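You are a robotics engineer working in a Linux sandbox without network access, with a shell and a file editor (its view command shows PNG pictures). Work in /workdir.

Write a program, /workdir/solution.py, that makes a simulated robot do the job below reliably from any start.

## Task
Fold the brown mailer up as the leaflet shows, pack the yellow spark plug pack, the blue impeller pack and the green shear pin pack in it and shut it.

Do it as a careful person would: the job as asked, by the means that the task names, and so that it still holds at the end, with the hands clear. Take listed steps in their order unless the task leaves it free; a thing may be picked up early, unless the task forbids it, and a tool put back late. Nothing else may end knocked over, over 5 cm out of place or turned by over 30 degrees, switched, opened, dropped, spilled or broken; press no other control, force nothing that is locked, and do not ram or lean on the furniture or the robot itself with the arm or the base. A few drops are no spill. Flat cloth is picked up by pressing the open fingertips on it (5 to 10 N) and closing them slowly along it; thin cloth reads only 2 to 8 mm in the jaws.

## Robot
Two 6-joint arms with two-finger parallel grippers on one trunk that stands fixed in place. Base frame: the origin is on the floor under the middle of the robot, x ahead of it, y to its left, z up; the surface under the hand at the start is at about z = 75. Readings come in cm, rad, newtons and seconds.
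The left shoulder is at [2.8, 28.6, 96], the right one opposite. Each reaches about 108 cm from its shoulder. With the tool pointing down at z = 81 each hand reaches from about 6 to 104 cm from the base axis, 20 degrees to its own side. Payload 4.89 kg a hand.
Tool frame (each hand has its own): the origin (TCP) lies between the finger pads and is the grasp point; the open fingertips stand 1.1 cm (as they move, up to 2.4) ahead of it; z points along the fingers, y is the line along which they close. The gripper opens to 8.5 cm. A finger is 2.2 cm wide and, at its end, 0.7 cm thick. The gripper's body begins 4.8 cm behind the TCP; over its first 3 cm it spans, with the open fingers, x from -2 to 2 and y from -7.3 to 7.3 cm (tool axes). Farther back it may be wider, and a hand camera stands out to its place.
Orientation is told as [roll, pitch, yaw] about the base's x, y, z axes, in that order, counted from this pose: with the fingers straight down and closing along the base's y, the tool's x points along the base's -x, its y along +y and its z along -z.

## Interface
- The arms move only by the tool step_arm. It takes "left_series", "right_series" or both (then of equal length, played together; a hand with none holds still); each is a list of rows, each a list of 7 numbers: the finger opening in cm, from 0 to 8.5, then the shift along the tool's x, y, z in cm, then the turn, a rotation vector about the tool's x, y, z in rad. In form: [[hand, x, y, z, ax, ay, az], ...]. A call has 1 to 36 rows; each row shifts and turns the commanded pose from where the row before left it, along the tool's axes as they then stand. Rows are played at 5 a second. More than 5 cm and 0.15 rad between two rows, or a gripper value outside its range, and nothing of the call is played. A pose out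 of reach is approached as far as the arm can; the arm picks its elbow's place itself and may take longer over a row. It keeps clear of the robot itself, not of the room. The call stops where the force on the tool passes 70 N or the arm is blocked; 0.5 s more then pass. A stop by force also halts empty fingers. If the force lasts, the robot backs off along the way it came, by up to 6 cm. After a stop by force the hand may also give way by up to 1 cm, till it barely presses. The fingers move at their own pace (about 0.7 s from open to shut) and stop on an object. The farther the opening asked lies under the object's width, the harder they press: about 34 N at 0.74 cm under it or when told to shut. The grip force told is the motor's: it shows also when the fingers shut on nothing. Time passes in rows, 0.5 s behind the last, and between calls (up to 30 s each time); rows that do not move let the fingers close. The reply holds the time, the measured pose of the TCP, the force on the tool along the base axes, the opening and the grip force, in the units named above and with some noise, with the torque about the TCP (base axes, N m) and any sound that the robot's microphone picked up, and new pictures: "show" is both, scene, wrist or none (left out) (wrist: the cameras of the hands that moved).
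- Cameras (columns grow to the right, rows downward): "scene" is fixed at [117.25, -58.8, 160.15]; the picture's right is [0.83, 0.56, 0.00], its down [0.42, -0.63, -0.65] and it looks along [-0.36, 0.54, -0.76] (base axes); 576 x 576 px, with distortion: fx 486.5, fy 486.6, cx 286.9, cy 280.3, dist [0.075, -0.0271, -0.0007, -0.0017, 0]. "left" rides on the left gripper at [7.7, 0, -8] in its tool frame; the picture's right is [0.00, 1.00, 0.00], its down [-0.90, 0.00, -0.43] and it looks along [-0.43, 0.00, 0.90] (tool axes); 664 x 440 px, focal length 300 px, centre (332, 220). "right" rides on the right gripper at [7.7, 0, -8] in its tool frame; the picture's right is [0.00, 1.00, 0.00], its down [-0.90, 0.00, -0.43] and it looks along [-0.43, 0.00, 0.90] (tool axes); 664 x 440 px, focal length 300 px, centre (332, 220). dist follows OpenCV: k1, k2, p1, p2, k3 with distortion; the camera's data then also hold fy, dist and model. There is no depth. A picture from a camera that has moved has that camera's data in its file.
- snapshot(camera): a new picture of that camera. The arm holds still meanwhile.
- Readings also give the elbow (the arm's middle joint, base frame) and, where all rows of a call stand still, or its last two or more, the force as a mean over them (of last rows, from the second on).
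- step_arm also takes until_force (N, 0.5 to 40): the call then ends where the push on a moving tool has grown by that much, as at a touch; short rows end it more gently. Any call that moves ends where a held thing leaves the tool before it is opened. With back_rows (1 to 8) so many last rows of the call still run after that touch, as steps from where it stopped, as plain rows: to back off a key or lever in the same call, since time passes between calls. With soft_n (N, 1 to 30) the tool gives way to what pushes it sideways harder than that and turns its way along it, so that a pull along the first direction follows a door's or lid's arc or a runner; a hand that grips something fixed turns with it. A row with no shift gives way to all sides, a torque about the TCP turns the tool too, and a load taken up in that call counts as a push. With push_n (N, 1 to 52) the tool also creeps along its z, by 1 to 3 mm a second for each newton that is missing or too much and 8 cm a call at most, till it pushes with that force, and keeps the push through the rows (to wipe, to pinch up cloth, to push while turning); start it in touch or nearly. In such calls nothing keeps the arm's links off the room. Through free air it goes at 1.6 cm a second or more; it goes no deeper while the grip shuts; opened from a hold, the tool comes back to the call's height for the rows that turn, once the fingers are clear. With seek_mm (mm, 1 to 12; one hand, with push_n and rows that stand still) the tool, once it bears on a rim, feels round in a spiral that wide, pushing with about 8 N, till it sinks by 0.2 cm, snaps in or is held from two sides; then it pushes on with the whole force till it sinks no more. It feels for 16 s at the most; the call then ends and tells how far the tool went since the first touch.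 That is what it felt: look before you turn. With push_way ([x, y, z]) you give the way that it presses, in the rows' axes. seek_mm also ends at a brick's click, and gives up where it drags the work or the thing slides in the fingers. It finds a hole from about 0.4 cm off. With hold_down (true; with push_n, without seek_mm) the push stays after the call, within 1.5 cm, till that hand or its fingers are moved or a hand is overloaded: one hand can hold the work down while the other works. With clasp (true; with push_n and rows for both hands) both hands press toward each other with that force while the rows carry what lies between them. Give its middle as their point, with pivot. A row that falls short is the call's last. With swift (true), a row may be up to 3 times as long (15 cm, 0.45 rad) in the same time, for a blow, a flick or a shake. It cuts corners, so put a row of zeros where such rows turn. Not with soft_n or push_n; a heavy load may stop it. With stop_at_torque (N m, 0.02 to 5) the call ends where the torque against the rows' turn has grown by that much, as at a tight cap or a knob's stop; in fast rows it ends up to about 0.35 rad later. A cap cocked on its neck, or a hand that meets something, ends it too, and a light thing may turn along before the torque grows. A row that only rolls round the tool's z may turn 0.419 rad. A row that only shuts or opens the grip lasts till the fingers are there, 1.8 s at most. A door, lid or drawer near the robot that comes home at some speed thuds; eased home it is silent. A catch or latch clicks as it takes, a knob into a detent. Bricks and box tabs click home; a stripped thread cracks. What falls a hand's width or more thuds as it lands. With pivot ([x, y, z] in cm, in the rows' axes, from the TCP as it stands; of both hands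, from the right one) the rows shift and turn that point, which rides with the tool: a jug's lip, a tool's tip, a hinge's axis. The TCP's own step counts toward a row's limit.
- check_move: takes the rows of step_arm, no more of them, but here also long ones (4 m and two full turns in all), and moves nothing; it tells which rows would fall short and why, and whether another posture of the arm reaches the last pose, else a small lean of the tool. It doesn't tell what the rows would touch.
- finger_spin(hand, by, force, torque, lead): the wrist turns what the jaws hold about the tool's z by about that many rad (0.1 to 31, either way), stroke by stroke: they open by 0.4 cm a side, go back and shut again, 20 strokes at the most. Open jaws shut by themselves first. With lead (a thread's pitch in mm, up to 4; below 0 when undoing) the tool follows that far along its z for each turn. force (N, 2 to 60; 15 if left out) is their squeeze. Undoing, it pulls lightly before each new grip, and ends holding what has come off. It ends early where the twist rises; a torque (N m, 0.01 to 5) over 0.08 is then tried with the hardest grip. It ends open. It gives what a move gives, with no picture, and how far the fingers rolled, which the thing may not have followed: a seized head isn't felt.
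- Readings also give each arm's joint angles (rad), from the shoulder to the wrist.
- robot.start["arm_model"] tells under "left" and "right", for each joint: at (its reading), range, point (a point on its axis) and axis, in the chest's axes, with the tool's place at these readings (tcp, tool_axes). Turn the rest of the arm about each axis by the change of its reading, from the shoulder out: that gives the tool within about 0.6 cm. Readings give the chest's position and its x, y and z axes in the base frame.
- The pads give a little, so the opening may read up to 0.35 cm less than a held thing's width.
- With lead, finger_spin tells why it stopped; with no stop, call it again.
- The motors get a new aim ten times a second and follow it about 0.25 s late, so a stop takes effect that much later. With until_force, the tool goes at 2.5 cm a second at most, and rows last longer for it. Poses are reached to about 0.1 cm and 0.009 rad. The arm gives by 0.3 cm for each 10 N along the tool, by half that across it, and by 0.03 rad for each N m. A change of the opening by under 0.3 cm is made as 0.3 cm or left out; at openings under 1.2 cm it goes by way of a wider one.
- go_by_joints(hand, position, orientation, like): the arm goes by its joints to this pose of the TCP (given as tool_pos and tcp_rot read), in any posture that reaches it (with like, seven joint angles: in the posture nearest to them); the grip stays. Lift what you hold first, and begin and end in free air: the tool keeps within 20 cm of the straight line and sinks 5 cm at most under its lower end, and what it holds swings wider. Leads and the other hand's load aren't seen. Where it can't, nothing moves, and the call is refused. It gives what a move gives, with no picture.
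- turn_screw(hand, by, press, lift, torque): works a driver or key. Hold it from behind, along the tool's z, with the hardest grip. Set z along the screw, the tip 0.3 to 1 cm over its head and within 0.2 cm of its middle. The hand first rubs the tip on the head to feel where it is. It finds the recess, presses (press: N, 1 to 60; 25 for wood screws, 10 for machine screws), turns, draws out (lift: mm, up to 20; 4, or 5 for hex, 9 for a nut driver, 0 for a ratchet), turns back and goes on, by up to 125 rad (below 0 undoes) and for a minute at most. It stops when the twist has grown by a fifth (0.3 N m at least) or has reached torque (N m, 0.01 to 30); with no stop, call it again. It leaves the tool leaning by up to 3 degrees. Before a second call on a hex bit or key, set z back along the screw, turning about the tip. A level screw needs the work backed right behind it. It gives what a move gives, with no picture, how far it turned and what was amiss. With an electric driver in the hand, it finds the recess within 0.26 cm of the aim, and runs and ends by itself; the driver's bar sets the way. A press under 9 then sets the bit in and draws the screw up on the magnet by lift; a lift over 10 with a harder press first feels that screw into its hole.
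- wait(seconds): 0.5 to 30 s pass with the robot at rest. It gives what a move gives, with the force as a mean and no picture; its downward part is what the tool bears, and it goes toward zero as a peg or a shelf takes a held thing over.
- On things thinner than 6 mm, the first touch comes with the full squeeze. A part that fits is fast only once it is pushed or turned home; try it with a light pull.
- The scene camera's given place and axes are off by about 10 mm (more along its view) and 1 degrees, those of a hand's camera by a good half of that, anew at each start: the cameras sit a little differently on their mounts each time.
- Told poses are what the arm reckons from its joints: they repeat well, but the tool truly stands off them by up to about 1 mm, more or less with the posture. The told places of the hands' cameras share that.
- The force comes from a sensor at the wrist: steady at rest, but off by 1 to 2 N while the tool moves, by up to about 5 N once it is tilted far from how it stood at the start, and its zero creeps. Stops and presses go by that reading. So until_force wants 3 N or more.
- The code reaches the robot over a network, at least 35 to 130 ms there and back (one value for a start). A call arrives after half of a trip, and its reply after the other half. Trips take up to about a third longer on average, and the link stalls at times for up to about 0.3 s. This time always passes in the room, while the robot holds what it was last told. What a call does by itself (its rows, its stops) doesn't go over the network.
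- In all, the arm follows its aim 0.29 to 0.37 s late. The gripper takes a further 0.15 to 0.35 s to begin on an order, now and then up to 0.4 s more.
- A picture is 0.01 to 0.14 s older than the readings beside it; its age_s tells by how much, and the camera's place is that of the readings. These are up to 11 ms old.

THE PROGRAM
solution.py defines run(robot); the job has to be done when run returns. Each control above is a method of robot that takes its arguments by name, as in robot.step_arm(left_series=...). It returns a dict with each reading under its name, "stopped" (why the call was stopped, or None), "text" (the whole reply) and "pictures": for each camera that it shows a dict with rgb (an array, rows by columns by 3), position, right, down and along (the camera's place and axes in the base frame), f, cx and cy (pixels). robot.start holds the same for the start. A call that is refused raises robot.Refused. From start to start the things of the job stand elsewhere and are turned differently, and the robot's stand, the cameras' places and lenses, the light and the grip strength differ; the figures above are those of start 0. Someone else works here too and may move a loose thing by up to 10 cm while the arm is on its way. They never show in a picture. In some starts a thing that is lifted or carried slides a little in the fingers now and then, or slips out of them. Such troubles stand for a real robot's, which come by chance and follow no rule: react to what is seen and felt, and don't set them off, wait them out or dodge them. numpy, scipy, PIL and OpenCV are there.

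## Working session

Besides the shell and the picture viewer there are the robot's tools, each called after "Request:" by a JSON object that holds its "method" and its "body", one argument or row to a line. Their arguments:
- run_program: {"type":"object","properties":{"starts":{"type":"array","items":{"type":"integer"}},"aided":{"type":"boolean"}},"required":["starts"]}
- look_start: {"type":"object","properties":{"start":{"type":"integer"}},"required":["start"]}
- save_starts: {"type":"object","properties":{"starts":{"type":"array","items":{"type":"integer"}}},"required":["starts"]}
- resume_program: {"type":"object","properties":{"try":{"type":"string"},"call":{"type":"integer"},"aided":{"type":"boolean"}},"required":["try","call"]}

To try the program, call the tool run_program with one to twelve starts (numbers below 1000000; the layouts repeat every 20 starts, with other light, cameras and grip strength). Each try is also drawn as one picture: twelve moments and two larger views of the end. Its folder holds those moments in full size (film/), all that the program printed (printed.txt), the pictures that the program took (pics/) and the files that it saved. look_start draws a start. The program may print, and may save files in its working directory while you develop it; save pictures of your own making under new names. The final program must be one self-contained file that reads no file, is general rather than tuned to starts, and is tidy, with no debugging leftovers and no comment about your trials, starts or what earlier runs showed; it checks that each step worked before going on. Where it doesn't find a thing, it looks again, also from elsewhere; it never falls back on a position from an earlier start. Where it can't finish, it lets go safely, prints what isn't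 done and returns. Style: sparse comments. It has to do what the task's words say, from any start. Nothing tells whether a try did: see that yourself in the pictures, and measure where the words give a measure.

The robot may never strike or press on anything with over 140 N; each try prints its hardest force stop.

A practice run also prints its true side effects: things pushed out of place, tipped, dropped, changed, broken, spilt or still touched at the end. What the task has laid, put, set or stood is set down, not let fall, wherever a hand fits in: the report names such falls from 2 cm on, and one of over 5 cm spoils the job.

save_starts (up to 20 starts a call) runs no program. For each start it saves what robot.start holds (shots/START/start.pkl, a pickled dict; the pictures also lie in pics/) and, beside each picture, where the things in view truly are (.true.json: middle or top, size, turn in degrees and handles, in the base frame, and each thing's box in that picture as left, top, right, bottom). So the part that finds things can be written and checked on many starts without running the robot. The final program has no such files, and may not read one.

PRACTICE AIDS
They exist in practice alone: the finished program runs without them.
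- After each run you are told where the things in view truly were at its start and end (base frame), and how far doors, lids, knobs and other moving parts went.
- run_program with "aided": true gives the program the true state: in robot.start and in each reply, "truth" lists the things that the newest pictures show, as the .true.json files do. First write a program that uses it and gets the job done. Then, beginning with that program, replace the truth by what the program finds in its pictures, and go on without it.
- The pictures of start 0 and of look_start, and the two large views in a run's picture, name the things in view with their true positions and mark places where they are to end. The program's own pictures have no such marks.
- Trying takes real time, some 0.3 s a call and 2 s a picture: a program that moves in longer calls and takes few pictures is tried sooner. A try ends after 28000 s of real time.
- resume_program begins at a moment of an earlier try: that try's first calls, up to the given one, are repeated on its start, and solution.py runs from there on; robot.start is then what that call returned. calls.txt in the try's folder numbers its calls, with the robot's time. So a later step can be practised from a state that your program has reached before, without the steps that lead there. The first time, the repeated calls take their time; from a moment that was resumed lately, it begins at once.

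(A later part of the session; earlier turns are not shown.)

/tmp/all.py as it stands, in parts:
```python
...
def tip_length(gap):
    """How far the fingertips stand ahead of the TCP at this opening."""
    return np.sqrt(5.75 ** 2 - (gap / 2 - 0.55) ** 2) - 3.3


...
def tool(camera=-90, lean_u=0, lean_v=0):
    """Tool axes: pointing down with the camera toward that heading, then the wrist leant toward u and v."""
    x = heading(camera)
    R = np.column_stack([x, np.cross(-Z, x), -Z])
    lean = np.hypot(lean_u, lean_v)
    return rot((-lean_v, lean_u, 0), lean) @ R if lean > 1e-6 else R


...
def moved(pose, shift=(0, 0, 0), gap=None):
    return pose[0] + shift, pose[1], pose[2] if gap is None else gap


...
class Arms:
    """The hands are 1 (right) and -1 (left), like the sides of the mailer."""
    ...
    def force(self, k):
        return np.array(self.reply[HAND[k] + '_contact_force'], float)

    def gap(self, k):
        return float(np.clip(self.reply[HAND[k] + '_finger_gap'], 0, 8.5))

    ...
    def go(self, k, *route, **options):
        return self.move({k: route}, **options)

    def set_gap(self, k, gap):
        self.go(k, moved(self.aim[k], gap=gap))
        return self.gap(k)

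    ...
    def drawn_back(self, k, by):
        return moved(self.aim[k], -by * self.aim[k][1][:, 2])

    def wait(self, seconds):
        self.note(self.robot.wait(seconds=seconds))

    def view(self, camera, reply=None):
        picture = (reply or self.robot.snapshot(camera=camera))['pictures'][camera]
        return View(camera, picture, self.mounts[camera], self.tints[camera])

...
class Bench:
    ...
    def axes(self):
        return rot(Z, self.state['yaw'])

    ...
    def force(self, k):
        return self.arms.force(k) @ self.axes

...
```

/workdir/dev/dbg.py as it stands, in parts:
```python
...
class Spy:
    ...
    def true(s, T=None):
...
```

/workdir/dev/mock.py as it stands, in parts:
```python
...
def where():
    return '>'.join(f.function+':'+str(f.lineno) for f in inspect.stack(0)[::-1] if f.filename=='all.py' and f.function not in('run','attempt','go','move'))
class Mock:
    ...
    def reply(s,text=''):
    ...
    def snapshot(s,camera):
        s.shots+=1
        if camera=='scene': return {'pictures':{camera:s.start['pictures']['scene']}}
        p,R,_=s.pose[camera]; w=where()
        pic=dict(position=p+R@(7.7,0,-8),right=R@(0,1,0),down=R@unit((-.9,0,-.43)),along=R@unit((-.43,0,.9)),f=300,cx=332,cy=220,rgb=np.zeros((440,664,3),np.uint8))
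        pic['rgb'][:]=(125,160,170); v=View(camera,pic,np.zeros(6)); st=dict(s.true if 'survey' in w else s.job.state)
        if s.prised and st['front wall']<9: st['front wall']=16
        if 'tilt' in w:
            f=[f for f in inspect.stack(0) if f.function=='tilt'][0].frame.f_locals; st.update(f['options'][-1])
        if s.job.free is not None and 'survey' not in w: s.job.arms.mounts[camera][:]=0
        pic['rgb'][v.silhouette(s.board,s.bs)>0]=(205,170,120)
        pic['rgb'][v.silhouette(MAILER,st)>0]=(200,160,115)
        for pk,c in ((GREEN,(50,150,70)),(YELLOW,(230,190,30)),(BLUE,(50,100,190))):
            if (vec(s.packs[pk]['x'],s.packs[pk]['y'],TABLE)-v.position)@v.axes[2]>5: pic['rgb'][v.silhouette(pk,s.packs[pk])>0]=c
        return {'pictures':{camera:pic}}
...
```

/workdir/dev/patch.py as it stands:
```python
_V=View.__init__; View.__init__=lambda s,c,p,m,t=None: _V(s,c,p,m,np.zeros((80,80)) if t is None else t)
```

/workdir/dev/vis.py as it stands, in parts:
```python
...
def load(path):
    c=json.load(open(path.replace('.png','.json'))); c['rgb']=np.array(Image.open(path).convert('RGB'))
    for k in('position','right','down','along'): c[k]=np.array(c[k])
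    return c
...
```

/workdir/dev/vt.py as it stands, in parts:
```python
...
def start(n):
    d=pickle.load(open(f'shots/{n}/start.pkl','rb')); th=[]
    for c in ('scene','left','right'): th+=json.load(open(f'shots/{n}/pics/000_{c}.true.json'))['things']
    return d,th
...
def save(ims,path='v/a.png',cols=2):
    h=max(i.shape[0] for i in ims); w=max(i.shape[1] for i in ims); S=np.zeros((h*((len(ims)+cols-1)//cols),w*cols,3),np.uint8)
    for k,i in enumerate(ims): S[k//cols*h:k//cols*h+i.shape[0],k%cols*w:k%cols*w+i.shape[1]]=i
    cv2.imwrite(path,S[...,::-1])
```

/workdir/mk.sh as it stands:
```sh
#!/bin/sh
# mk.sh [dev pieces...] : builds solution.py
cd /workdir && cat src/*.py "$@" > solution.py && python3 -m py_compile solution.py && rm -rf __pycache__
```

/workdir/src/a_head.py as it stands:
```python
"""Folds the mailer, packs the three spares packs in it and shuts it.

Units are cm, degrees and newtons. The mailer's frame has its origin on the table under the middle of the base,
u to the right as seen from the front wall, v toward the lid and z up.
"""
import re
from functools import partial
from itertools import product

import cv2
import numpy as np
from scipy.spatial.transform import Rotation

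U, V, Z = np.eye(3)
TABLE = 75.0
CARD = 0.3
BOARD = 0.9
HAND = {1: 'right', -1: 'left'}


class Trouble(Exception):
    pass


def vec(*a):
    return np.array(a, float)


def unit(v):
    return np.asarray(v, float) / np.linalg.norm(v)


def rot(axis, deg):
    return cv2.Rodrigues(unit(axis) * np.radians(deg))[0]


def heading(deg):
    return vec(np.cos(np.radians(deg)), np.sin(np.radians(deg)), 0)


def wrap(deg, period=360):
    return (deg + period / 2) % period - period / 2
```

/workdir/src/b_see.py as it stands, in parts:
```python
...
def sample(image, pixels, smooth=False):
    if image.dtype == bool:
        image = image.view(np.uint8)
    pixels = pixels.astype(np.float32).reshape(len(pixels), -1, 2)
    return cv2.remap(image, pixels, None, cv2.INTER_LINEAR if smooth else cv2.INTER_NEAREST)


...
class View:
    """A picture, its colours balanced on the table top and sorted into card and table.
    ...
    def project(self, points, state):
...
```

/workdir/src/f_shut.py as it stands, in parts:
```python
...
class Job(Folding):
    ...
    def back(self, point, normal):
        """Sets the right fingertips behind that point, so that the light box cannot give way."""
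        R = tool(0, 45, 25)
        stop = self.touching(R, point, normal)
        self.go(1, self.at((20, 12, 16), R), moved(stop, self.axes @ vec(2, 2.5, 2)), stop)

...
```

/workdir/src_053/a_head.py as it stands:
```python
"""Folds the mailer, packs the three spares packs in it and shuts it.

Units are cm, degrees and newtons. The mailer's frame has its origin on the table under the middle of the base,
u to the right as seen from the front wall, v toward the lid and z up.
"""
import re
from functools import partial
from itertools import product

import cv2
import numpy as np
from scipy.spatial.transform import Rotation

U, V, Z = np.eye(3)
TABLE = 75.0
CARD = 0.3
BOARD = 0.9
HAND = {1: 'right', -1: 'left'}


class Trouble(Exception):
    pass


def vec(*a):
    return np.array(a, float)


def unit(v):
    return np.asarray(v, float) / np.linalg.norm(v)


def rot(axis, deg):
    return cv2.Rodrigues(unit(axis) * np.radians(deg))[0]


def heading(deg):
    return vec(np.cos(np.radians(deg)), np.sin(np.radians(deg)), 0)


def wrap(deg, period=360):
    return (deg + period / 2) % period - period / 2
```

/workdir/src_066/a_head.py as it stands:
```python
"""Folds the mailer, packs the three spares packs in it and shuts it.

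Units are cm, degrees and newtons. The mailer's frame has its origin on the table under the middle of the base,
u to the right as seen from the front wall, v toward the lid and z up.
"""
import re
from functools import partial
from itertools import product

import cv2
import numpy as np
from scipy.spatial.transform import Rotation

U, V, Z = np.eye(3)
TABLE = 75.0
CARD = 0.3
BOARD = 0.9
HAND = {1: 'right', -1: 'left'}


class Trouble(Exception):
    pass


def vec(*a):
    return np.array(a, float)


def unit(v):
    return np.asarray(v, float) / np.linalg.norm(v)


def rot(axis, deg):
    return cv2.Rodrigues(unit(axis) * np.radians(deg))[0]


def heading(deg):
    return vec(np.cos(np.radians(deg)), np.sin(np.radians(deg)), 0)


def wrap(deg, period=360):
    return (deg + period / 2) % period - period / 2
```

View /workdir/shots/0/pics/000_left.png

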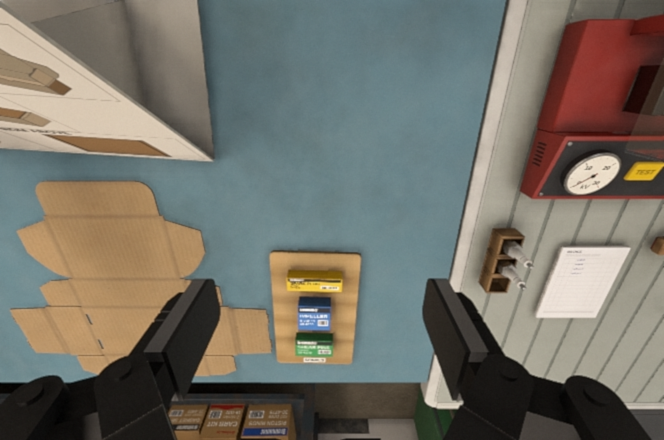

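View /workdir/shots/0/pics/000_right.png

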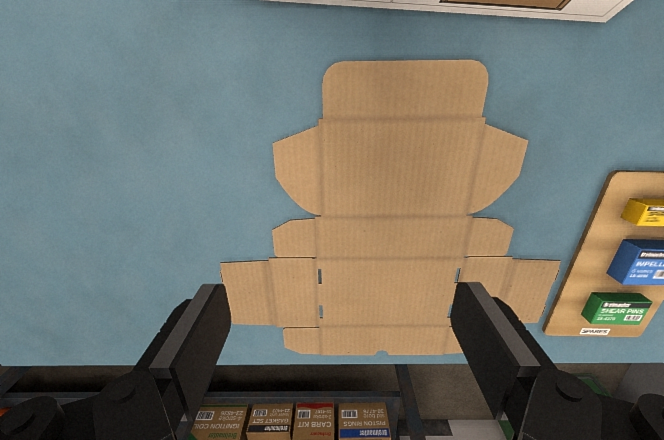

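```bash
cd /workdir && sed -i "s/if s.prised and st\['front wall'\]<9: st\['front wall'\]=16/if s.prised and st['front wall']<9: st['front wall']=24/" dev/mock.py && python3 dev/mock.py 3 | cut -c1-150 | tail -16; cat > dev/feas.py <<'E'
"""Vectorised reach and clearance of the mock's recorded paths, moved to other places of layout 0."""
import sys,pickle,numpy as np,cv2
np.set_printoptions(precision=1,suppress=True,linewidth=200)
def Rz(d): c,s=np.cos(np.radians(d)),np.sin(np.radians(d)); return np.array([[c,-s,0],[s,c,0],[0,0,1]])
def arm(k,p,R):
    """k=1 right. returns reach margin (cm), spheres (n,m,3), radii"""
    z=R[...,2]; W=p-24.2*z; B=np.array([6,-42.*k,96]); d=W-B; r=np.hypot(d[...,0],d[...,1])
    q1=np.arctan2(d[...,1],d[...,0])-k*np.arcsin(np.clip(13.3/r,-1,1)); f=np.stack([np.cos(q1),np.sin(q1),0*q1],-1); n=k*np.stack([-np.sin(q1),np.cos(q1),0*q1],-1)
    a=k*np.cross(n,z); sn=np.linalg.norm(a,axis=-1,keepdims=True); a=a/sn; P4=W+10*a; P3=P4-12.7*n
    h=((P3-B)*f).sum(-1); v=P3[...,2]-96; D=np.hypot(h,v); margin=np.minimum(81.5-D,D-15.5)
    al=np.arctan2(v,h)+np.arccos(np.clip((42.5**2+D**2-39.2**2)/(2*42.5*D),-1,1)); E=B+42.5*(np.cos(al)[...,None]*f+np.sin(al)[...,None]*np.array([0,0,1]))+0.7*n
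    S=[(E+(P3-E)*t,4.6) for t in np.linspace(0,1,8)]+[(P3-1.5*n,4.6),((P3+P4)/2,4.6),(P4,4.6),(P4+2*a,4.6),(W,4.6),(W-2*z,4.6),(W+5*z,4.3),(W+10*z,4.2),(p-10*z,3.9)]
    S+=[(B+13.8*n+(E+13.1*n-B-13.8*n)*t,6) for t in (.4,.6,.8,1)]
    S+=[(p-7*z+s*4.3*R[...,1],2.2) for s in(1,-1)]+[(p-3*z+s*2.5*R[...,1],1.5) for s in(1,-1)]+[(p+1.3*z,1.1),(p-9.5*z+8*R[...,0],3)]
    return margin,np.stack([s for s,_ in S],-2),np.array([r for _,r in S])
def seg(q,a,b):
    a,b=np.array(a),np.array(b); t=np.clip(((q-a)@(b-a))/((b-a)@(b-a)),0,1); return np.linalg.norm(q-a-t[...,None]*(b-a),axis=-1)
def leaflet(P):
    L=(P-(45.4,-19.7,75))@Rz(-4); q=L[...,[0,2]]
    d=np.minimum(seg(q,(9.65,0),(-4,26.5)),seg(q,(-9.65,0),(-4,26.5)))
    ins=(q[...,1]<(9.65-q[...,0])*26.5/13.65)&(q[...,1]<(q[...,0]+9.65)*26.5/5.65)
    e=np.maximum(abs(L[...,1])-21,0); return np.where(ins,np.where(e>0,e,-np.minimum(d,21-abs(L[...,1]))),np.hypot(d,e))
def box(P,c,h): return np.linalg.norm(np.maximum(abs(P-c)-h,0),axis=-1)
def clear(S,r,packs=True):
    d=np.minimum(leaflet(S),box(S,(55,60,85),(17,16,15)))
    d=np.minimum(d,box(S,(84,14.2,75),(13,7.5,.9)))
    if packs: d=np.minimum(d,box(S,(84,14.2,76),(10,4.5,2.5)))
    return (d-r).min(-1)
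def steps(n=3):
    out={}; seen=0
    for w,paths,st,_ in pickle.load(open(f'/tmp/mock{n}.pkl','rb')):
        if 'slide' in w or 'survey' in w: continue
        name=w.split(':')[0]
        if name in('ears','side_wall'):
            pass
        A=Rz(st['yaw']); o=np.array([st['x'],st['y'],0])
        for h,path in paths.items():
            for p,R,g in path[::2]+path[-1:]: out.setdefault(name,[]).append((w,1 if h=='right' else -1,(p-o)@A,A.T@R))
    return out
def test(poses,x,y,yaw,packs=True,detail=False):
    A=Rz(yaw); res=[]
    for k in(1,-1):
        q=[t for t in poses if t[1]==k]
        if not q: res+=[(99,''),(99,'')]; continue
        p=np.array([t[2] for t in q])@A.T+(x,y,0); R=A@np.array([t[3] for t in q]); m,S,r=arm(k,p,R); c=clear(S,r,packs)
        res+=[(round(m.min(),1),q[m.argmin()][0]),(round(c.min(),1),q[c.argmin()][0])]
    return res if detail else np.array([a for a,_ in res])
if __name__=='__main__':
    for name,poses in steps().items():
        poses=[t for t in poses if t[2][2]<75+19 and 'grip' not in t[0]]
        if name in('pack','withdraw','make_ready'): continue
        R=[(test(poses,x,y,yaw,name not in('wings','tuck_flap','shut')),x,y,yaw) for x in range(50,84,3) for y in range(-36,25,4) for yaw in range(-135,-40,15)]
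        R.sort(key=lambda r:-r[0].min()); print(name,len(poses))
        for r in R[:3]+[r for r in R if r[2]<-6][:4]: print('   ',r)
E
time python3 dev/feas.py
```

```text
3 start [ 52.92  18.66 -89.41]
raising the front wall t=59 calls=24 shots=11 [ 52.94  18.61 -89.34]
raising the back wall t=128 calls=52 shots=17 [ 52.03  17.98 -90.01]
folding the right ears in t=171 calls=65 shots=20 [ 53.    17.99 -90.01]
folding the left ears in t=217 calls=80 shots=22 [ 53.    18.01 -90.01]
rolling the left side wall t=253 calls=98 shots=26 [ 52.97  18.   -90.05]
rolling the right side wall t=300 calls=123 shots=30 [ 52.98  18.   -90.06]
packing the green shear pin pack t=336 calls=142 shots=35 [ 53.01  17.99 -90.03]
packing the yellow spark plug pack t=366 calls=157 shots=40 [ 53.04  17.99 -90.03]
packing the blue impeller pack t=390 calls=171 shots=45 [ 53.04  17.98 -89.98]
setting the box ready t=408 calls=182 shots=48 [  61.01   14.   -106.  ]
bending the wings t=434 calls=192 shots=52 [  60.98   14.   -105.99]
bending the tuck flap t=460 calls=200 shots=54 [  60.97   14.02 -105.96]
shutting the lid t=487 calls=208 shots=56 [  60.97   14.03 -105.92]
over (-2, 'side_wall:86') place [ 53.  18. -90.] board 53 -23 {}
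front_wall 80
    (array([12. , -1.1,  9. ,  2.7]), 59, 12, -135)
    (array([12. , -0.1,  8.8, -1.2]), 59, 16, -135)
    (array([11. ,  0.4, 17.6, -1.3]), 50, 16, -135)
    (array([ 0.3, -1.3,  1.3, -0.2]), 74, -32, -60)
    (array([ 3.1, -1.9,  3.4, -1.2]), 71, -32, -60)
    (array([-1. , -0.2, -1.6, -2. ]), 74, -36, -60)
    (array([-2.5, -1.6, -0.9,  1.5]), 77, -32, -60)
back_wall 110
    (array([16. ,  5.7,  3. ,  4.8]), 62, -36, -120)
    (array([ 7.8,  2.8, 10.4,  4. ]), 65, -28, -105)
    (array([15.4,  2.3,  3. ,  7.2]), 65, -32, -120)
    (array([16. ,  5.7,  3. ,  4.8]), 62, -36, -120)
    (array([ 7.8,  2.8, 10.4,  4. ]), 65, -28, -105)
    (array([15.4,  2.3,  3. ,  7.2]), 65, -32, -120)
    (array([14.5,  2.2,  2.4,  6.3]), 68, -28, -120)
ears 106
    (array([11.2,  6.5,  5.4,  3.5]), 77, -20, -90)
    (array([10.3,  5.9,  3.2,  5.3]), 77, -24, -90)
    (array([14.1,  5.3,  7.8,  2.9]), 74, -20, -90)
    (array([11.2,  6.5,  5.4,  3.5]), 77, -20, -90)
    (array([10.3,  5.9,  3.2,  5.3]), 77, -24, -90)
    (array([14.1,  5.3,  7.8,  2.9]), 74, -20, -90)
    (array([8.2, 4.7, 2.9, 3.4]), 80, -20, -90)
side_wall 142
    (array([4.2, 2.9, 2.1, 0.6]), 77, -20, -75)
    (array([16.8, -0.3,  0.9, -0.2]), 74, -24, -90)
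    (array([ 1.4, -0.3, -0.2,  0.6]), 80, -20, -75)
    (array([4.2, 2.9, 2.1, 0.6]), 77, -20, -75)
    (array([16.8, -0.3,  0.9, -0.2]), 74, -24, -90)
    (array([ 1.4, -0.3, -0.2,  0.6]), 80, -20, -75)
    (array([ 3. ,  2.1, -0.5,  1.1]), 77, -24, -75)
wings 60
    (array([ 0.2,  1.3,  4.2, -0.1]), 80, -16, -45)
    (array([ 1.1,  3.5,  1.9, -0.3]), 80, -20, -45)
    (array([ 0.8, -0.4,  7.7,  0.1]), 80, 0, -75)
    (array([ 0.2,  1.3,  4.2, -0.1]), 80, -16, -45)
    (array([ 1.1,  3.5,  1.9, -0.3]), 80, -20, -45)
    (array([-0.9, -0.9,  6.4, -0.9]), 80, -12, -45)
    (array([ 3.8, -0.5, -1.5,  0. ]), 83, -8, -90)
tuck_flap 45
    (array([29.5,  9.2,  6.3,  6.5]), 62, -16, -120)
    (array([9.1, 9.4, 6. , 6.7]), 71, -20, -105)
    (array([11.8, 11.2,  8.8,  5.8]), 68, -20, -105)
    (array([29.5,  9.2,  6.3,  6.5]), 62, -16, -120)
    (array([9.1, 9.4, 6. , 6.7]), 71, -20, -105)
    (array([11.8, 11.2,  8.8,  5.8]), 68, -20, -105)
    (array([28.1,  9.8,  5. ,  5.4]), 62, -20, -120)
shut 56
    (array([10.5,  3.5,  5.9,  3.9]), 71, 4, -105)
    (array([7.6, 5.7, 3.3, 4.4]), 74, 4, -105)
    (array([11.3,  3.7,  4. ,  2.5]), 71, 0, -105)
    (array([17.2, -1.3, -0.8,  0.2]), 71, -8, -120)
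    (array([14.7, -2.7, -3. ,  3.4]), 74, -8, -135)
    (array([17.2,  1.3, -3.1,  0.7]), 74, -8, -120)
    (array([17.8, -1.1,  4.4, -3.2]), 65, -8, -105)
real	0m7.808s
user	0m7.874s
sys	0m0.024s
```

```bash
cd /workdir && python3 - <<'E'
import json,glob,pickle,numpy as np
T={}
for n in (4,24,64,84,104,124,144):
  for f in glob.glob(f'shots/{n}/pics/*.true.json'):
    t=json.load(open(f)); t=t['things'] if isinstance(t,dict) else t
    for x in t: T[x['name']]=x
for n,x in T.items():
    if 'mailer' in n or 'pack' in n: continue
    print(n, x.get('centre'), x.get('size'), x.get('yaw'))
s=pickle.load(open('shots/0/start.pkl','rb')); p=s['pictures']['left']
def bp(px,py,z=75):
    r=np.array(p['along'])*p['f']+np.array(p['right'])*(px-p['cx'])+np.array(p['down'])*(py-p['cy']); o=np.array(p['position']); return (o+r*(z-o[2])/r[2]).round(1)
for n,a in dict(block=(496,262,78),mach_near=(522,197,75),mach_top=(538,130,81),mach_far=(570,22,81),edge1=(450,280),edge2=(507,0),leaf_foot=(213,160),leaf_back=(199,0),b1=(270,250),b2=(361,253),b3=(353,364),b4=(277,362)).items(): print(n,bp(*a))
E
```

```text
used spark plug [62.4, -54.5, 79.4] [2.4, 2.1, 8.1] -180.0
spares board [50.6, -21.7, 75.4] [15.0, 26.0, 0.9] -90.0
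spark plug block [62.4, -54.5, 76.5] [10.8, 3.6, 3.0] 180.0
plug tester hood [86.8, -65.0, 87.7] None None
spark plug tester test key [78.4, -67.2, 80.0] None None
block [71.5 41.9 78. ]
mach_near [62. 45. 75.]
mach_top [51.4 40.6 81. ]
mach_far [41.  40.7 81. ]
edge1 [77.1 36.9 75. ]
edge2 [38.  36.8 75. ]
leaf_foot [56.4  0.2 75. ]
leaf_back [38.   1.8 75. ]
b1 [71.1  6.9 75. ]
b2 [71.7 21.6 75. ]
b3 [97.6 21.  75. ]
b4 [97.   5.9 75. ]
```

```bash
cd /workdir && python3 - <<'E'
s=open('dev/feas.py').read()
s=s.replace("d=np.minimum(leaflet(S),box(S,(55,60,85),(17,16,15)))","d=np.min([leaflet(S),box(S,(50,54,78),(12,10,4)),box(S,(46,52,88),(8,8,8)),box(S,(71.5,42,79),(5.4,1.8,4.5)),box(S,(28,80,85),(2,44,12))],0)")
s=s.replace("""        if name in('ears','side_wall'):
            pass
""","""        if name=='ears': name+='R' if st['right back ear']<80 or (out.get('earsL') is None and 'right' in paths and 'grip' not in w) else 'L'
        if name=='side_wall': name+='L' if st['left inner wall']<80 or (out.get('side_wallR') is None and 'left' in paths and 'grip' not in w) else 'R'
""")
s=s[:s.index("if __name__")]+'''
def mirror(poses):
    M=np.diag([-1.,1,1]); return [(w,-k,M@p,M@R@np.diag([1.,-1,1])) for w,k,p,R in poses]
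def card(x,y,yaw,pts):
    P=np.array([(u,v,75) for u,v in pts])@Rz(yaw).T+(x,y,0); return min(leaflet(P).min(),box(P,(84.3,14,75),(13,7.5,.9)).min())
def rect(u0,u1,v0,v1): return [(u,v) for u in np.linspace(u0,u1,12) for v in np.linspace(v0,v1,8)]
BASE=rect(-10.5,10.5,-6.3,6.3); FLAPS=rect(-23.3,23.3,-6,6); FRONT=rect(-15.5,15.5,-12.4,-6); LID=rect(-14.5,14.5,6,23)+rect(-8.7,8.7,23,30)
def best(name,poses,pts,packs=True,xs=range(50,90,2),ys=range(-40,28,2),yaws=range(-140,-35,10),n=3,cond=lambda *a:True):
    R=[(np.r_[test(poses,x,y,yaw,packs),c],x,y,yaw) for x in xs for y in ys for yaw in yaws if cond(x,y,yaw) for c in [card(x,y,yaw,pts)] if c>.5]
    R.sort(key=lambda r:-r[0].min()); print(name,len(poses)); last=[]
    for r in R:
        if all(abs(r[1]-q[1])+abs(r[2]-q[2])+abs(r[3]-q[3])/3>9 for q in last):
            last.append(r); print('   ',r)
            if len(last)==n: break
if __name__=='__main__':
    S={n:[t for t in P if t[2][2]<75+19 and 'grip:' not in t[0] or 'clasp' in t[0]] for n,P in steps().items()}
    best('front',S['front_wall'],FLAPS+FRONT+LID); best('front m',mirror(S['front_wall']),FLAPS+FRONT+LID)
    best('back',S['back_wall'],FLAPS+LID)
    for n in 'earsR','earsL','side_wallL','side_wallR': best(n,S[n],FLAPS)
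    for n in 'wings','tuck_flap','shut': best(n,S[n],BASE,False,n=4)
    best('all3',S['wings']+S['tuck_flap']+S['shut'],BASE,False,n=4)
'''
open('dev/feas.py','w').write(s)
E
time python3 dev/feas.py
```

```text
front 80
    (array([ 0. , -1.1,  0.3,  4.6,  2.6]), 84, -20, -70)
    (array([ 0.3, -1.3,  1.3, -0.2,  0.8]), 74, -32, -60)
    (array([ 5.3, -0. , -2.5,  0.8,  0.5]), 72, -38, -70)
front m 80
    (array([9.2, 5.3, 0.7, 0.3, 0.5]), 88, -18, -100)
    (array([ 2.7,  3.8, -0.4, -1.1,  2.5]), 86, -20, -80)
    (array([16. ,  9.3, -1.2, -1.2,  6.6]), 84, -24, -110)
back 116
    (array([8.3, 3. , 5.7, 6.3, 3.1]), 66, -32, -110)
    (array([9.4, 3.4, 9.1, 2.1, 2.2]), 68, -24, -110)
    (array([8.1, 4.2, 2.9, 3.2, 2. ]), 62, -40, -110)
earsR 58
    (array([13.1,  7.5,  8.5,  7.5, 10. ]), 72, -30, -90)
    (array([11.2,  6.5,  9.6, 10.3,  7.2]), 76, -24, -90)
    (array([20.4,  6.4,  5.9,  6.1,  7.4]), 68, -36, -100)
earsL 60
    (array([31.3,  6. ,  4.6,  4.5,  6.6]), 72, -24, -100)
    (array([27.4, 10.8,  5.1,  4.3,  5.2]), 76, -22, -90)
    (array([20.6, 14.1,  3. ,  4. ,  6.5]), 80, -24, -80)
side_wallL 72
    (array([15.6, 13. ,  2. ,  1.4,  3.3]), 78, -20, -60)
    (array([ 9.7, 10. ,  4.3,  1.2,  1.7]), 80, -14, -50)
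    (array([ 6.9,  8.3, 10.7,  1.4,  0.8]), 78, -6, -40)
side_wallR 76
    (array([10.6,  5.2,  5.2, 11.9,  9.2]), 80, -26, -90)
    (array([15.7,  5.3,  4.6, 10.4,  4.5]), 82, -22, -100)
    (array([ 6.3,  4.2, 10.2,  7.7,  4.5]), 78, -22, -80)
wings 60
    (array([ 2. ,  5.7,  3.7,  0.6, 10.6]), 78, -18, -40)
    (array([ 2. ,  5.2,  0.3, -0.9, 13.2]), 80, -22, -50)
    (array([-0.9, -0.8, 10.6, -1.4,  2.9]), 78, -8, -40)
    (array([ 4.7, -1.4, -0.6, -0.5,  4. ]), 82, -8, -90)
tuck_flap 45
    (array([ 7.6,  8.7, 11.3,  6.5,  7.3]), 70, -16, -100)
    (array([11.1, 11.6, 15.6,  5.1,  4.4]), 68, -8, -100)
    (array([13.9, 12.2,  4.2,  7.1,  4.2]), 68, -24, -110)
    (array([14.1, 12.6,  4.4,  2.8,  6.7]), 72, -12, -110)
shut 56
    (array([ 8. ,  3. , 14.4,  2. ,  1. ]), 64, 8, -90)
    (array([ 4.7,  2.9, 18.2,  0.3,  1. ]), 64, 18, -90)
    (array([ 1.9,  3.2,  9. , -0.6,  1.1]), 54, 14, -70)
    (array([ 2.7,  0.9, 12.7, -0.6,  3. ]), 62, 26, -90)
all3 161
    (array([ 8.8, -3.1, 10.5, -3.2,  4. ]), 62, 26, -110)
    (array([16.9, -4.2, 11.6, -2.5,  1.5]), 60, 12, -110)
    (array([16.2, -4.3,  6.1, -4.3,  5. ]), 58, 16, -100)
    (array([16.7, -4.3, 11.3, -3.1,  1.7]), 60, 18, -120)
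real	0m27.811s
user	0m27.870s
sys	0m0.032s
```

```bash
cd /workdir && cat > dev/f2.py <<'E'
exec(open('dev/feas.py').read().split('if __name__')[0])
S={n:[t for t in P if t[2][2]<75+19 and 'grip:' not in t[0] or 'clasp' in t[0]] for n,P in steps().items()}
L=open('/tmp/all.py').read().split('\n')
NAMES=['fore']*8+['w1a','w1b','P4','P4+','W','W-','W5','W10','grip']+['up']*4+['kn','kn','f','f','tip','cam']
def why(name,poses,x,y,yaw,packs=True,lim=2.5):
    A=Rz(yaw); print(name,x,y,yaw); seen={}
    for w,k,p,R in poses:
        m,Sp,r=arm(k,A@p+(x,y,0),A@R); c=np.array([clear(Sp[i:i+1],r[i:i+1],packs) for i in range(len(r))]); key=(k,w[-34:])
        if min(m,c.min())<min(lim,seen.get(key,(99,))[0]): seen[key]=(min(m,c.min()),f'reach {m:.1f}' if m<c.min() else f'{NAMES[c.argmin()]} {c.min():.1f} at {Sp[c.argmin()].round()}',(p+R[:,2]*2.4-(0,0,75)).round(1))
    for key,v in seen.items(): print('   ',key,*v[1:])
if __name__=='__main__':
    for n,P in ('front',S['front_wall']),('front m',mirror(S['front_wall'])):
        best(n,P,FLAPS+FRONT+LID,xs=range(64,92,2),ys=range(-44,0,2),yaws=[y for y in range(-250,110,10) if not -140<=y<=-40],n=2)
    why('front',S['front_wall'],82,-20,-70); why('front m',mirror(S['front_wall']),84,-22,-100)
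    why('swL',S['side_wallL'],78,-20,-70)
    why('wings',S['wings'],78,-18,-40,False); why('wings',S['wings'],60,24,-100,False);why('wings',S['wings'],78,-12,-90,False)
    why('shut',S['shut'],64,8,-90,False)
E
python3 dev/f2.py
```

```text
front 80
    (array([-17.6,  -3.6,  -5.3,  -2.7,   0.6]), 78, -38, -30)
    (array([-18. ,  -4.2,   2. ,  -2.9,   1.7]), 80, -26, -30)
front m 80
    (array([-18.5,  -4.8, -13.9,  -5.4,   1.7]), 80, -26, -30)
    (array([-21.2,  -4.4, -21.9,  -5.5,   4.3]), 82, -34, -30)
front 82 -20 -70
    (1, 'front_wall:720') reach 1.9 [23.1 -3.8 14.6]
    (-1, 'front_wall:722>press:619') reach 2.0 [2.  2.  5.1]
    (-1, 'front_wall:722>press:622') reach 2.0 [2.  2.  0.2]
    (-1, 'front_wall:722>press:623') reach 2.2 [ 2.   1.6 -0.7]
    (1, 'front_wall:731') P4+ -2.8 at [ 47. -33.  93.] [  4.5 -14.5   0.7]
    (-1, 'front_wall:738>lift_off:627') reach 2.3 [ 1.9  1.6 -0.7]
front m 84 -22 -100
    (-1, 'front_wall:729>prise:761') reach 1.3 [ -3.  -10.2   4. ]
    (-1, 'front_wall:731') P4+ -2.6 at [49. -6. 93.] [ -4.5 -14.5   0.7]
swL 78 -20 -70
    (-1, 'side_wall:865') tip 2.2 at [69.  5. 78.] [-25.5  -0.    1.9]
    (-1, 'side_wall:874') reach 1.6 [-9.   0.   1.9]
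    (-1, 'side_wall:875>lock:903') reach 1.7 [-9.2  0.   2.2]
    (-1, 'side_wall:875>lock:905') P4+ 1.3 at [52. -8. 94.] [-10.4   1.5   2. ]
    (-1, 'side_wall:875>lock:913>relax:463') P4+ 1.3 at [52. -8. 94.] [-10.4   1.5   2. ]
    (-1, 'side_wall:875>lock:914>set_gap:458') P4+ 1.3 at [52. -8. 94.] [-10.4   1.5   2. ]
    (-1, 'side_wall:875>lock:915') P4+ 1.9 at [53. -9. 95.] [-10.    1.5   3. ]
wings 78 -18 -40
    (1, 'wings:1082>both:1079') reach 2.0 [12.2  6.4 14.2]
    (1, 'wings:1083>both:1079') reach 2.0 [12.2  6.4 14.2]
    (1, 'wings:1086>both:1079') reach 2.0 [12.2  6.4 14.2]
    (-1, 'wings:1086>both:1079') P4+ 0.6 at [ 48. -22. 100.] [-9.2 -1.6  8.3]
    (-1, 'wings:1092') cam 0.7 at [ 50. -17.  94.] [-18.   -4.7  14.4]
wings 60 24 -100
    (1, 'wings:1086>both:1079') w1a -2.8 at [43.  3. 97.] [ 8.9 -1.4  9.2]
    (-1, 'wings:1086>both:1079') fore -4.6 at [29. 48. 96.] [-9.2 -1.6  8.3]
    (1, 'wings:1089>both:1079') w1a -3.3 at [43.  3. 98.] [ 9.2 -1.3  9.4]
    (-1, 'wings:1089>both:1079') w1a -3.7 at [31. 49. 95.] [-9.2 -1.3  9.4]
    (1, 'wings:1090>both:1079') w1a -3.3 at [43.  3. 98.] [ 9.2 -1.3  9.4]
    (-1, 'wings:1090>both:1079') w1a -3.7 at [31. 49. 95.] [-9.2 -1.3  9.4]
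    (1, 'wings:1091>both:1079') w1a -2.9 at [ 42.   3. 100.] [ 9.2 -3.1 11.1]
    (-1, 'wings:1091>both:1079') fore -4.5 at [29. 47. 97.] [-9.2 -3.1 11.1]
    (1, 'wings:1092') cam -2.9 at [ 42.  -1. 100.] [19.4 -4.4 16.6]
    (-1, 'wings:1092') P4+ -3.9 at [30. 38. 98.] [-13.2  -5.   12.8]
wings 78 -12 -90
    (-1, 'wings:1082>both:1079') reach 1.2 [-12.2   6.4  14.2]
    (-1, 'wings:1083>both:1079') reach 1.2 [-12.2   6.4  14.2]
    (1, 'wings:1086>both:1079') P4+ -4.8 at [ 48. -22.  89.] [ 9.2 -1.6  8.3]
    (-1, 'wings:1086>both:1079') P4+ -4.7 at [48.  1. 89.] [-9.2 -1.6  8.3]
    (1, 'wings:1089>both:1079') P4+ -1.2 at [ 49. -22.  94.] [ 9.2 -1.3  9.4]
    (-1, 'wings:1089>both:1079') P4+ -2.0 at [50.  2. 94.] [-9.2 -1.3  9.4]
    (1, 'wings:1090>both:1079') P4+ -1.2 at [ 49. -22.  94.] [ 9.2 -1.3  9.4]
    (-1, 'wings:1090>both:1079') P4+ -2.0 at [50.  2. 94.] [-9.2 -1.3  9.4]
    (1, 'wings:1091>both:1079') P4+ -3.0 at [ 45. -22.  97.] [ 9.2 -5.  12.8]
    (-1, 'wings:1091>both:1079') P4+ -3.5 at [46.  2. 98.] [-9.2 -5.  12.8]
    (1, 'wings:1092') P4+ -2.8 at [ 45. -26.  97.] [13.2 -5.  12.8]
    (-1, 'wings:1092') P4+ -0.6 at [46.  5. 98.] [-13.2  -5.   12.8]
shut 64 8 -90
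    (-1, 'shut:1152') W 2.0 at [ 42.   8. 102.] [ 0.  -3.   8.8]
```

```bash
cd /workdir && cat > dev/f3.py <<'E'
exec(open('dev/f2.py').read().split('if __name__')[0])
Y=list(range(-220,-135,10))+list(range(-30,20,10))
for n in 'wings','tuck_flap','shut': best(n,S[n],BASE,False,n=3,yaws=Y)
best('all3',S['wings']+S['tuck_flap']+S['shut'],BASE,False,n=3,yaws=Y)
best('wings',S['wings'],BASE,False,n=3,xs=np.arange(72,84,1.),ys=np.arange(-26,-8,1.),yaws=range(-56,-20,3))
best('swL',S['side_wallL'],FLAPS,n=2,yaws=Y)
E
python3 dev/f3.py
```

```text
Traceback (most recent call last):
  File "/workdir/dev/f3.py", line 1, in <module>
    exec(open('dev/f2.py').read().split('if __name__')[0])
    ~~~~^^^^^^^^^^^^^^^^^^^^^^^^^^^^^^^^^^^^^^^^^^^^^^^^^^
  File "<string>", line 1
    exec(open('dev/feas.py').read().split('
                                          ^
SyntaxError: unterminated string literal (detected at line 1)
```

```bash
cd /workdir && sed -i "1s/.*/exec(open('dev\/f2.py').read().rsplit('if __name__',1)[0])/" dev/f3.py && python3 dev/f3.py
```

```text
wings 60
    (array([ 0.8,  2. , 15.3,  0.9,  1.9]), 50, 10, -190)
    (array([0. , 1.3, 1.8, 0.8, 9.8]), 78, -14, -30)
    (array([-0.4,  0.8, 17.5,  0.1,  6.1]), 52, 14, -180)
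tuck_flap 45
    (array([15.9, -2.1, -2. ,  0.3, 10.8]), 50, 20, -180)
    (array([28.1, -0.6, -2.1,  0.6, 11.3]), 50, 26, -190)
    (array([11.6, -1.5, -2.3,  2.7,  9.6]), 50, 26, -220)
shut 56
    (array([16. , -0.8,  3.5,  2.2, 10.2]), 50, 20, -190)
    (array([15.2, -1.7, -1.8,  5.9,  4.8]), 52, 14, -200)
    (array([-0.7, -2. , -1. ,  8. ,  5.8]), 52, 18, -220)
all3 161
    (array([-3.3, -3. , -2.5,  1.1,  9.9]), 50, 18, -180)
    (array([-5.3, -5.7,  0.9, -2.6,  9.9]), 50, 24, -170)
    (array([ 4.6, -5.8, -3.4, -4.6,  0.7]), 64, 24, -140)
wings 60
    (array([ 1. ,  4. ,  2.8,  0.8, 10.4]), np.float64(78.0), np.float64(-16.0), -35)
    (array([ 0.1,  0.7,  1.6,  0. , 13.5]), np.float64(81.0), np.float64(-19.0), -47)
    (array([ 0.7,  4.4,  0.9, -0.6,  8.4]), np.float64(76.0), np.float64(-12.0), -23)
swL 72
    (array([14.7,  3.6, -0.7, -2.1,  2.4]), 50, 26, -170)
    (array([ 0.2, -2.1,  6.3, -2.1,  1.9]), 82, -8, -30)
```

```bash
cd /workdir
python3 - <<'E'
import pickle,numpy as np,json,glob
s=pickle.load(open('shots/0/start.pkl','rb')); p=s['pictures']['scene']
def bp(px,py,z=75):
    x,y=(px-p['cx'])/p['f'],(py-p['cy'])/p['f']; r2=x*x+y*y; k=1+r2*(p['dist'][0]+r2*p['dist'][1])
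    r=np.array(p['along'])+np.array(p['right'])*x/k+np.array(p['down'])*y/k; o=np.array(p['position']); return (o+r*(z-o[2])/r[2]).round(1)
print(bp(152,134,101.5),bp(211,250),bp(57,371),bp(3,318))
t=json.load(open('shots/0/pics/000_scene.true.json')); t=t['things'] if isinstance(t,dict) else t
print([x for x in t if 'leaflet' in x['name']])
from PIL import Image
Image.fromarray(p['rgb'][110:400,0:290]).resize((696,696),Image.LANCZOS).save('v/leaf0.png')
E
```

```text
[ 43.7   0.4 101.5] [56.4 -0.8 75. ] [ 52.6 -42.9  75. ] [ 33.  -40.6  75. ]
[{'name': 'mailer leaflet', 'centre': [45.4, -19.7, 88.3], 'size': [42.0, 19.3, 26.5], 'yaw': 86.0, 'tilt': 0, 'foot_top_z': [75.0, 101.5], 'box': [-14, 131, 211, 372]}]
```

View /workdir/v/leaf0.png

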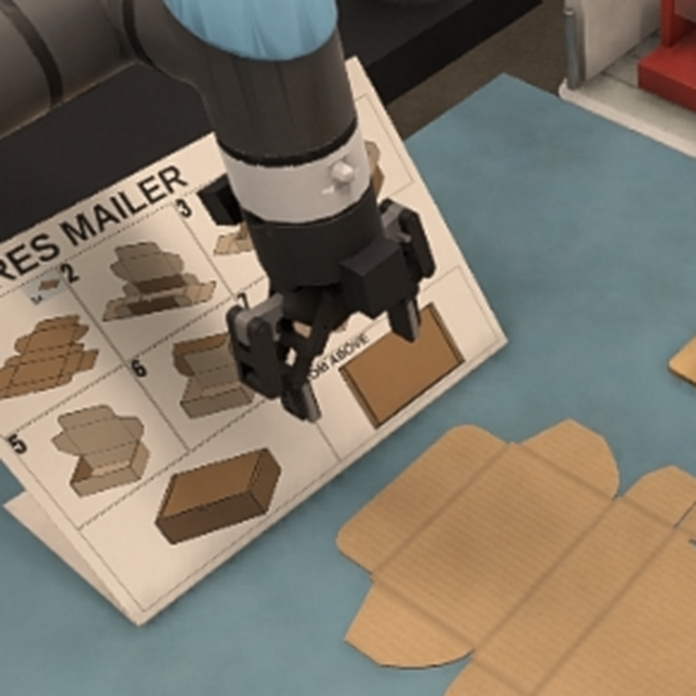

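```bash
cd /workdir && cat > dev/lf.py <<'E'
import pickle,os
exec(''.join(open(f'src/{n}').read() for n in ('a_head.py','b_see.py')))
np.set_printoptions(precision=2,suppress=True,linewidth=200)
F=rot(Z,86)@rot(U,63); O=vec(55.0,-20.4,75)
pts=np.array([(a,b,0) for a in np.linspace(-19,19,40) for b in np.linspace(1,28,30)])@F.T+O
for n in 0,80,100,120,140:
    s=pickle.load(open(f'shots/{n}/start.pkl','rb'))
    for c,p in s['pictures'].items():
        v=View(c,p,np.zeros(6),np.zeros((80,80))); px=v.project(pts,{}); ok=np.all((px>0)&(px<np.array(v.size[::-1])-1),1)&((pts-v.position)@v.axes[2]>5)
        if ok.sum()<30: continue
        L=sample(v.light,px[ok])[:,0]; r=sample(v.red,px[ok])[:,0]; b=sample(v.blue,px[ok])[:,0]; m=L>np.percentile(L,60); t=np.median(v.light[v.table]); cd=v.card&(v.light>70)
        print(n,c,ok.sum(),'light/table',np.percentile(L[m],[5,50,95])/t,'red',np.percentile(r[m],[5,50,95]),'blue',np.percentile(b[m],[5,50,95]),'card',np.array([np.median(v.light[cd])/t,np.median(v.red[cd]),np.median(v.blue[cd])]))
E
python3 dev/lf.py
```

```text
0 scene 1181 light/table [1.06 1.29 1.45] red [0.03 0.04 0.05] blue [-0.09 -0.07 -0.03] card [ 0.94  0.18 -0.3 ]
0 right 41 light/table [1.31 1.35 1.44] red [0.04 0.04 0.05] blue [-0.08 -0.07 -0.07] card [ 1.04  0.19 -0.31]
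0 left 393 light/table [1.47 1.53 1.55] red [0.04 0.05 0.05] blue [-0.08 -0.08 -0.07] card [ 1.06  0.19 -0.32]
80 scene 1200 light/table [1.27 1.35 1.42] red [0.04 0.05 0.06] blue [-0.09 -0.08 -0.07] card [ 0.76  0.19 -0.3 ]
80 right 406 light/table [1.26 1.29 1.33] red [0.03 0.05 0.06] blue [-0.08 -0.07 -0.06] card [ 0.92  0.19 -0.31]
80 left 180 light/table [1.29 1.48 1.5 ] red [0.02 0.05 0.06] blue [-0.09 -0.08 -0.05] card [ 1.03  0.2  -0.32]
100 scene 1200 light/table [1.28 1.35 1.42] red [0.04 0.06 0.07] blue [-0.09 -0.08 -0.07] card [ 1.01  0.19 -0.32]
100 right 1124 light/table [1.33 1.37 1.43] red [0.05 0.06 0.07] blue [-0.09 -0.08 -0.07] card [ 0.98  0.2  -0.31]
100 left 276 light/table [1.15 1.37 1.41] red [0.01 0.06 0.06] blue [-0.09 -0.08 -0.05] card [ 1.11  0.19 -0.32]
120 scene 1200 light/table [1.24 1.3  1.38] red [0.02 0.03 0.03] blue [-0.07 -0.07 -0.05] card [ 0.97  0.17 -0.28]
120 right 1048 light/table [1.24 1.3  1.36] red [0.03 0.04 0.04] blue [-0.07 -0.07 -0.06] card [ 0.98  0.18 -0.28]
120 left 84 light/table [1.26 1.36 1.38] red [0.03 0.04 0.05] blue [-0.07 -0.07 -0.06] card [ 1.11  0.18 -0.29]
140 scene 1200 light/table [1.3  1.36 1.43] red [0.03 0.04 0.05] blue [-0.09 -0.08 -0.07] card [ 0.97  0.18 -0.3 ]
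140 right 768 light/table [1.21 1.3  1.38] red [0.04 0.05 0.06] blue [-0.08 -0.08 -0.07] card [ 0.92  0.2  -0.31]
140 left 91 light/table [1.45 1.46 1.49] red [0.04 0.05 0.06] blue [-0.09 -0.08 -0.07] card [ 1.06  0.2  -0.32]
```

```bash
cd /workdir && cat > dev/e25.py <<'E'


def run(robot):
    a = Arms(robot)
    a.go(1, (vec(68, -40, 112), tool(180), 0), (vec(55, -62, 118), tool(180), 0), 2); a.view('right')
    a.go(1, (vec(60, -62, 118), tool(100), 0), 2); a.view('right')
    a.go(1, (vec(55, -20, 112), tool(180), 0), 2); a.view('right')
    a.go(-1, (vec(42, 22, 100), tool(100, 0, 25), 0), 2); a.view('left')
    F = rot(Z, 86) @ rot(U, 63); O = vec(55, -20.4, 75); R = F @ np.column_stack([U, Z, -V])
    pin = lambda b, g: (O + F @ V * b - R[:, 2] * tip_length(0), R, g)
    a.go(1, pin(40, 6), 1, pin(33, 6), 1); a.view('right'); a.view('scene')
    print(a.go(1, pin(27.2, 6), step=0.5, until_force=5), a.force(1))
    print(a.set_gap(1, 0), a.force(1))
    a.wait(1); print(a.force(1), a.reply['right_wrist_torque'])
    p = a.aim[1]
    for d in (0, 0, .3), (0, 0, 1), (0, -8, 1), (0, -8, 0):
        print(a.go(1, moved(p, vec(*d)), 3, step=0.5, until_force=20), a.force(1), a.reply['right_wrist_torque'], a.gap(1))
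    a.set_gap(1, 5); a.go(1, a.drawn_back(1, 8), 2); a.view('scene')
E
./mk.sh dev/e25.py
```

```text
(no output)
```

Request:
{"method": "run_program", "body": {
  "starts": [0],
  "aided": true
}}

```text
start 0: the program ran to its end; ended at 38 s after 21 calls; force stops 0; side effects: none; picture: runs/068_start0/film.png
truly, at the start (base frame, cm): brown mailer middle [89.5, -18.2, 75.1], turned 90.0 degrees; yellow spark plug pack middle [76.0, 14.5, 77.1], turned 88.0 degrees; brown mailer inside top [89.1, -18.2, 75.3], turned 90.0 degrees; blue impeller pack middle [83.0, 14.3, 77.2], turned 88.0 degrees; green shear pin pack middle [91.0, 14.0, 76.9], turned 88.0 degrees; brown mailer left lid wing middle [71.0, -29.7, 75.1], turned to 0.0 degrees (shut 90.0, open 0.0); brown mailer lid middle [71.1, -18.2, 75.1], turned to -0.0 degrees (shut 90.0, open 0.0); brown mailer tuck flap middle [62.3, -18.2, 75.1], turned to -0.0 degrees (shut 90.0, open 0.0); mailer leaflet middle [45.4, -19.7, 88.3], turned 86.0 degrees; brown mailer left back ear middle [80.3, -30.9, 75.1], turned to 0.0 degrees (shut 90.0, open 0.0); brown mailer back wall middle [80.2, -18.2, 75.1], turned to -0.0 degrees (shut 90.0, open 0.0); brown mailer right lid wing middle [71.0, -6.6, 75.1], turned to 0.0 degrees (shut 90.0, open 0.0); brown mailer left outer wall middle [89.5, -31.7, 75.1], turned to 0.0 degrees (shut 90.0, open 0.0); brown mailer left wall top middle [89.5, -35.2, 75.1], turned to 0.0 degrees (shut 90.0, open 0.0); brown mailer right back ear middle [80.4, -5.5, 75.1], turned to 0.0 degrees (shut 90.0, open 0.0); brown mailer left inner wall middle [89.5, -38.6, 75.1], turned to 0.0 degrees (shut 90.0, open 0.0)
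truly, at the end (base frame, cm): brown mailer middle [89.5, -18.2, 75.1], turned 90.0 degrees; yellow spark plug pack middle [76.0, 14.5, 77.1], turned 88.0 degrees; brown mailer inside top [89.1, -18.2, 75.3], turned 90.0 degrees; blue impeller pack middle [83.0, 14.3, 77.2], turned 88.0 degrees; green shear pin pack middle [91.0, 14.0, 76.9], turned 88.0 degrees; mailer leaflet middle [45.3, -27.6, 88.3], turned 86.0 degrees; plug tester hood middle [48.2, 55.0, 87.7], turned to -0.0 degrees (shut 0.0, open 100.0); spark plug tester middle [50.5, 55.0, 81.7], turned 90.0 degrees; used spark plug middle [69.0, 44.5, 79.4], turned 0.0 degrees; brown mailer tuck flap middle [62.3, -18.2, 75.1], turned to -0.0 degrees (shut 90.0, open 0.0); spark plug tester test key middle [56.6, 57.2, 80.0], slid to -0.0 (shut 0.0, open 0.2); used spark plug middle [72.6, 44.5, 79.4], turned 0.0 degrees; spark plug block middle [72.6, 44.5, 76.5], turned 0.0 degrees
truly, parts that move: brown mailer left lid wing turns from 90 (shut) to 0 (open) degrees: 0 at the start, 0 to 0 on the way, 0 at the end; brown mailer lid turns from 90 (shut) to 0 (open) degrees: -0 at the start, -0 to -0 on the way, -0 at the end; brown mailer tuck flap turns from 90 (shut) to 0 (open) degrees: -0 at the start, -0 to -0 on the way, -0 at the end; brown mailer left back ear turns from 90 (shut) to 0 (open) degrees: 0 at the start, 0 to 0 on the way, 0 at the end; brown mailer back wall turns from 90 (shut) to 0 (open) degrees: -0 at the start, -0 to -0 on the way, -0 at the end; brown mailer right lid wing turns from 90 (shut) to 0 (open) degrees: 0 at the start, 0 to 0 on the way, 0 at the end; brown mailer left outer wall turns from 90 (shut) to 0 (open) degrees: 0 at the start, 0 to 0 on the way, 0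 at the end; brown mailer left wall top turns from 90 (shut) to 0 (open) degrees: 0 at the start, 0 to 0 on the way, 0 at the end
False [-0.6 -1.   1.3]
0.27 [-1.5 -1.3  1.3]
[-1.6 -0.9  1.6] [0.12, -0.05, 0.09]
False [-0.4 -1.2 -1.6] [0.16, 0.14, 0.07] 0.27
False [-0.9 -1.5 -1.8] [0.2, 0.05, 0.08] 0.27
False [-0.3 -0.9 -1.8] [0.13, 0.16, 0.04] 0.27
False [-1.5 -1.2  1.6] [-0.04, 0.04, -0.05] 0.27
```

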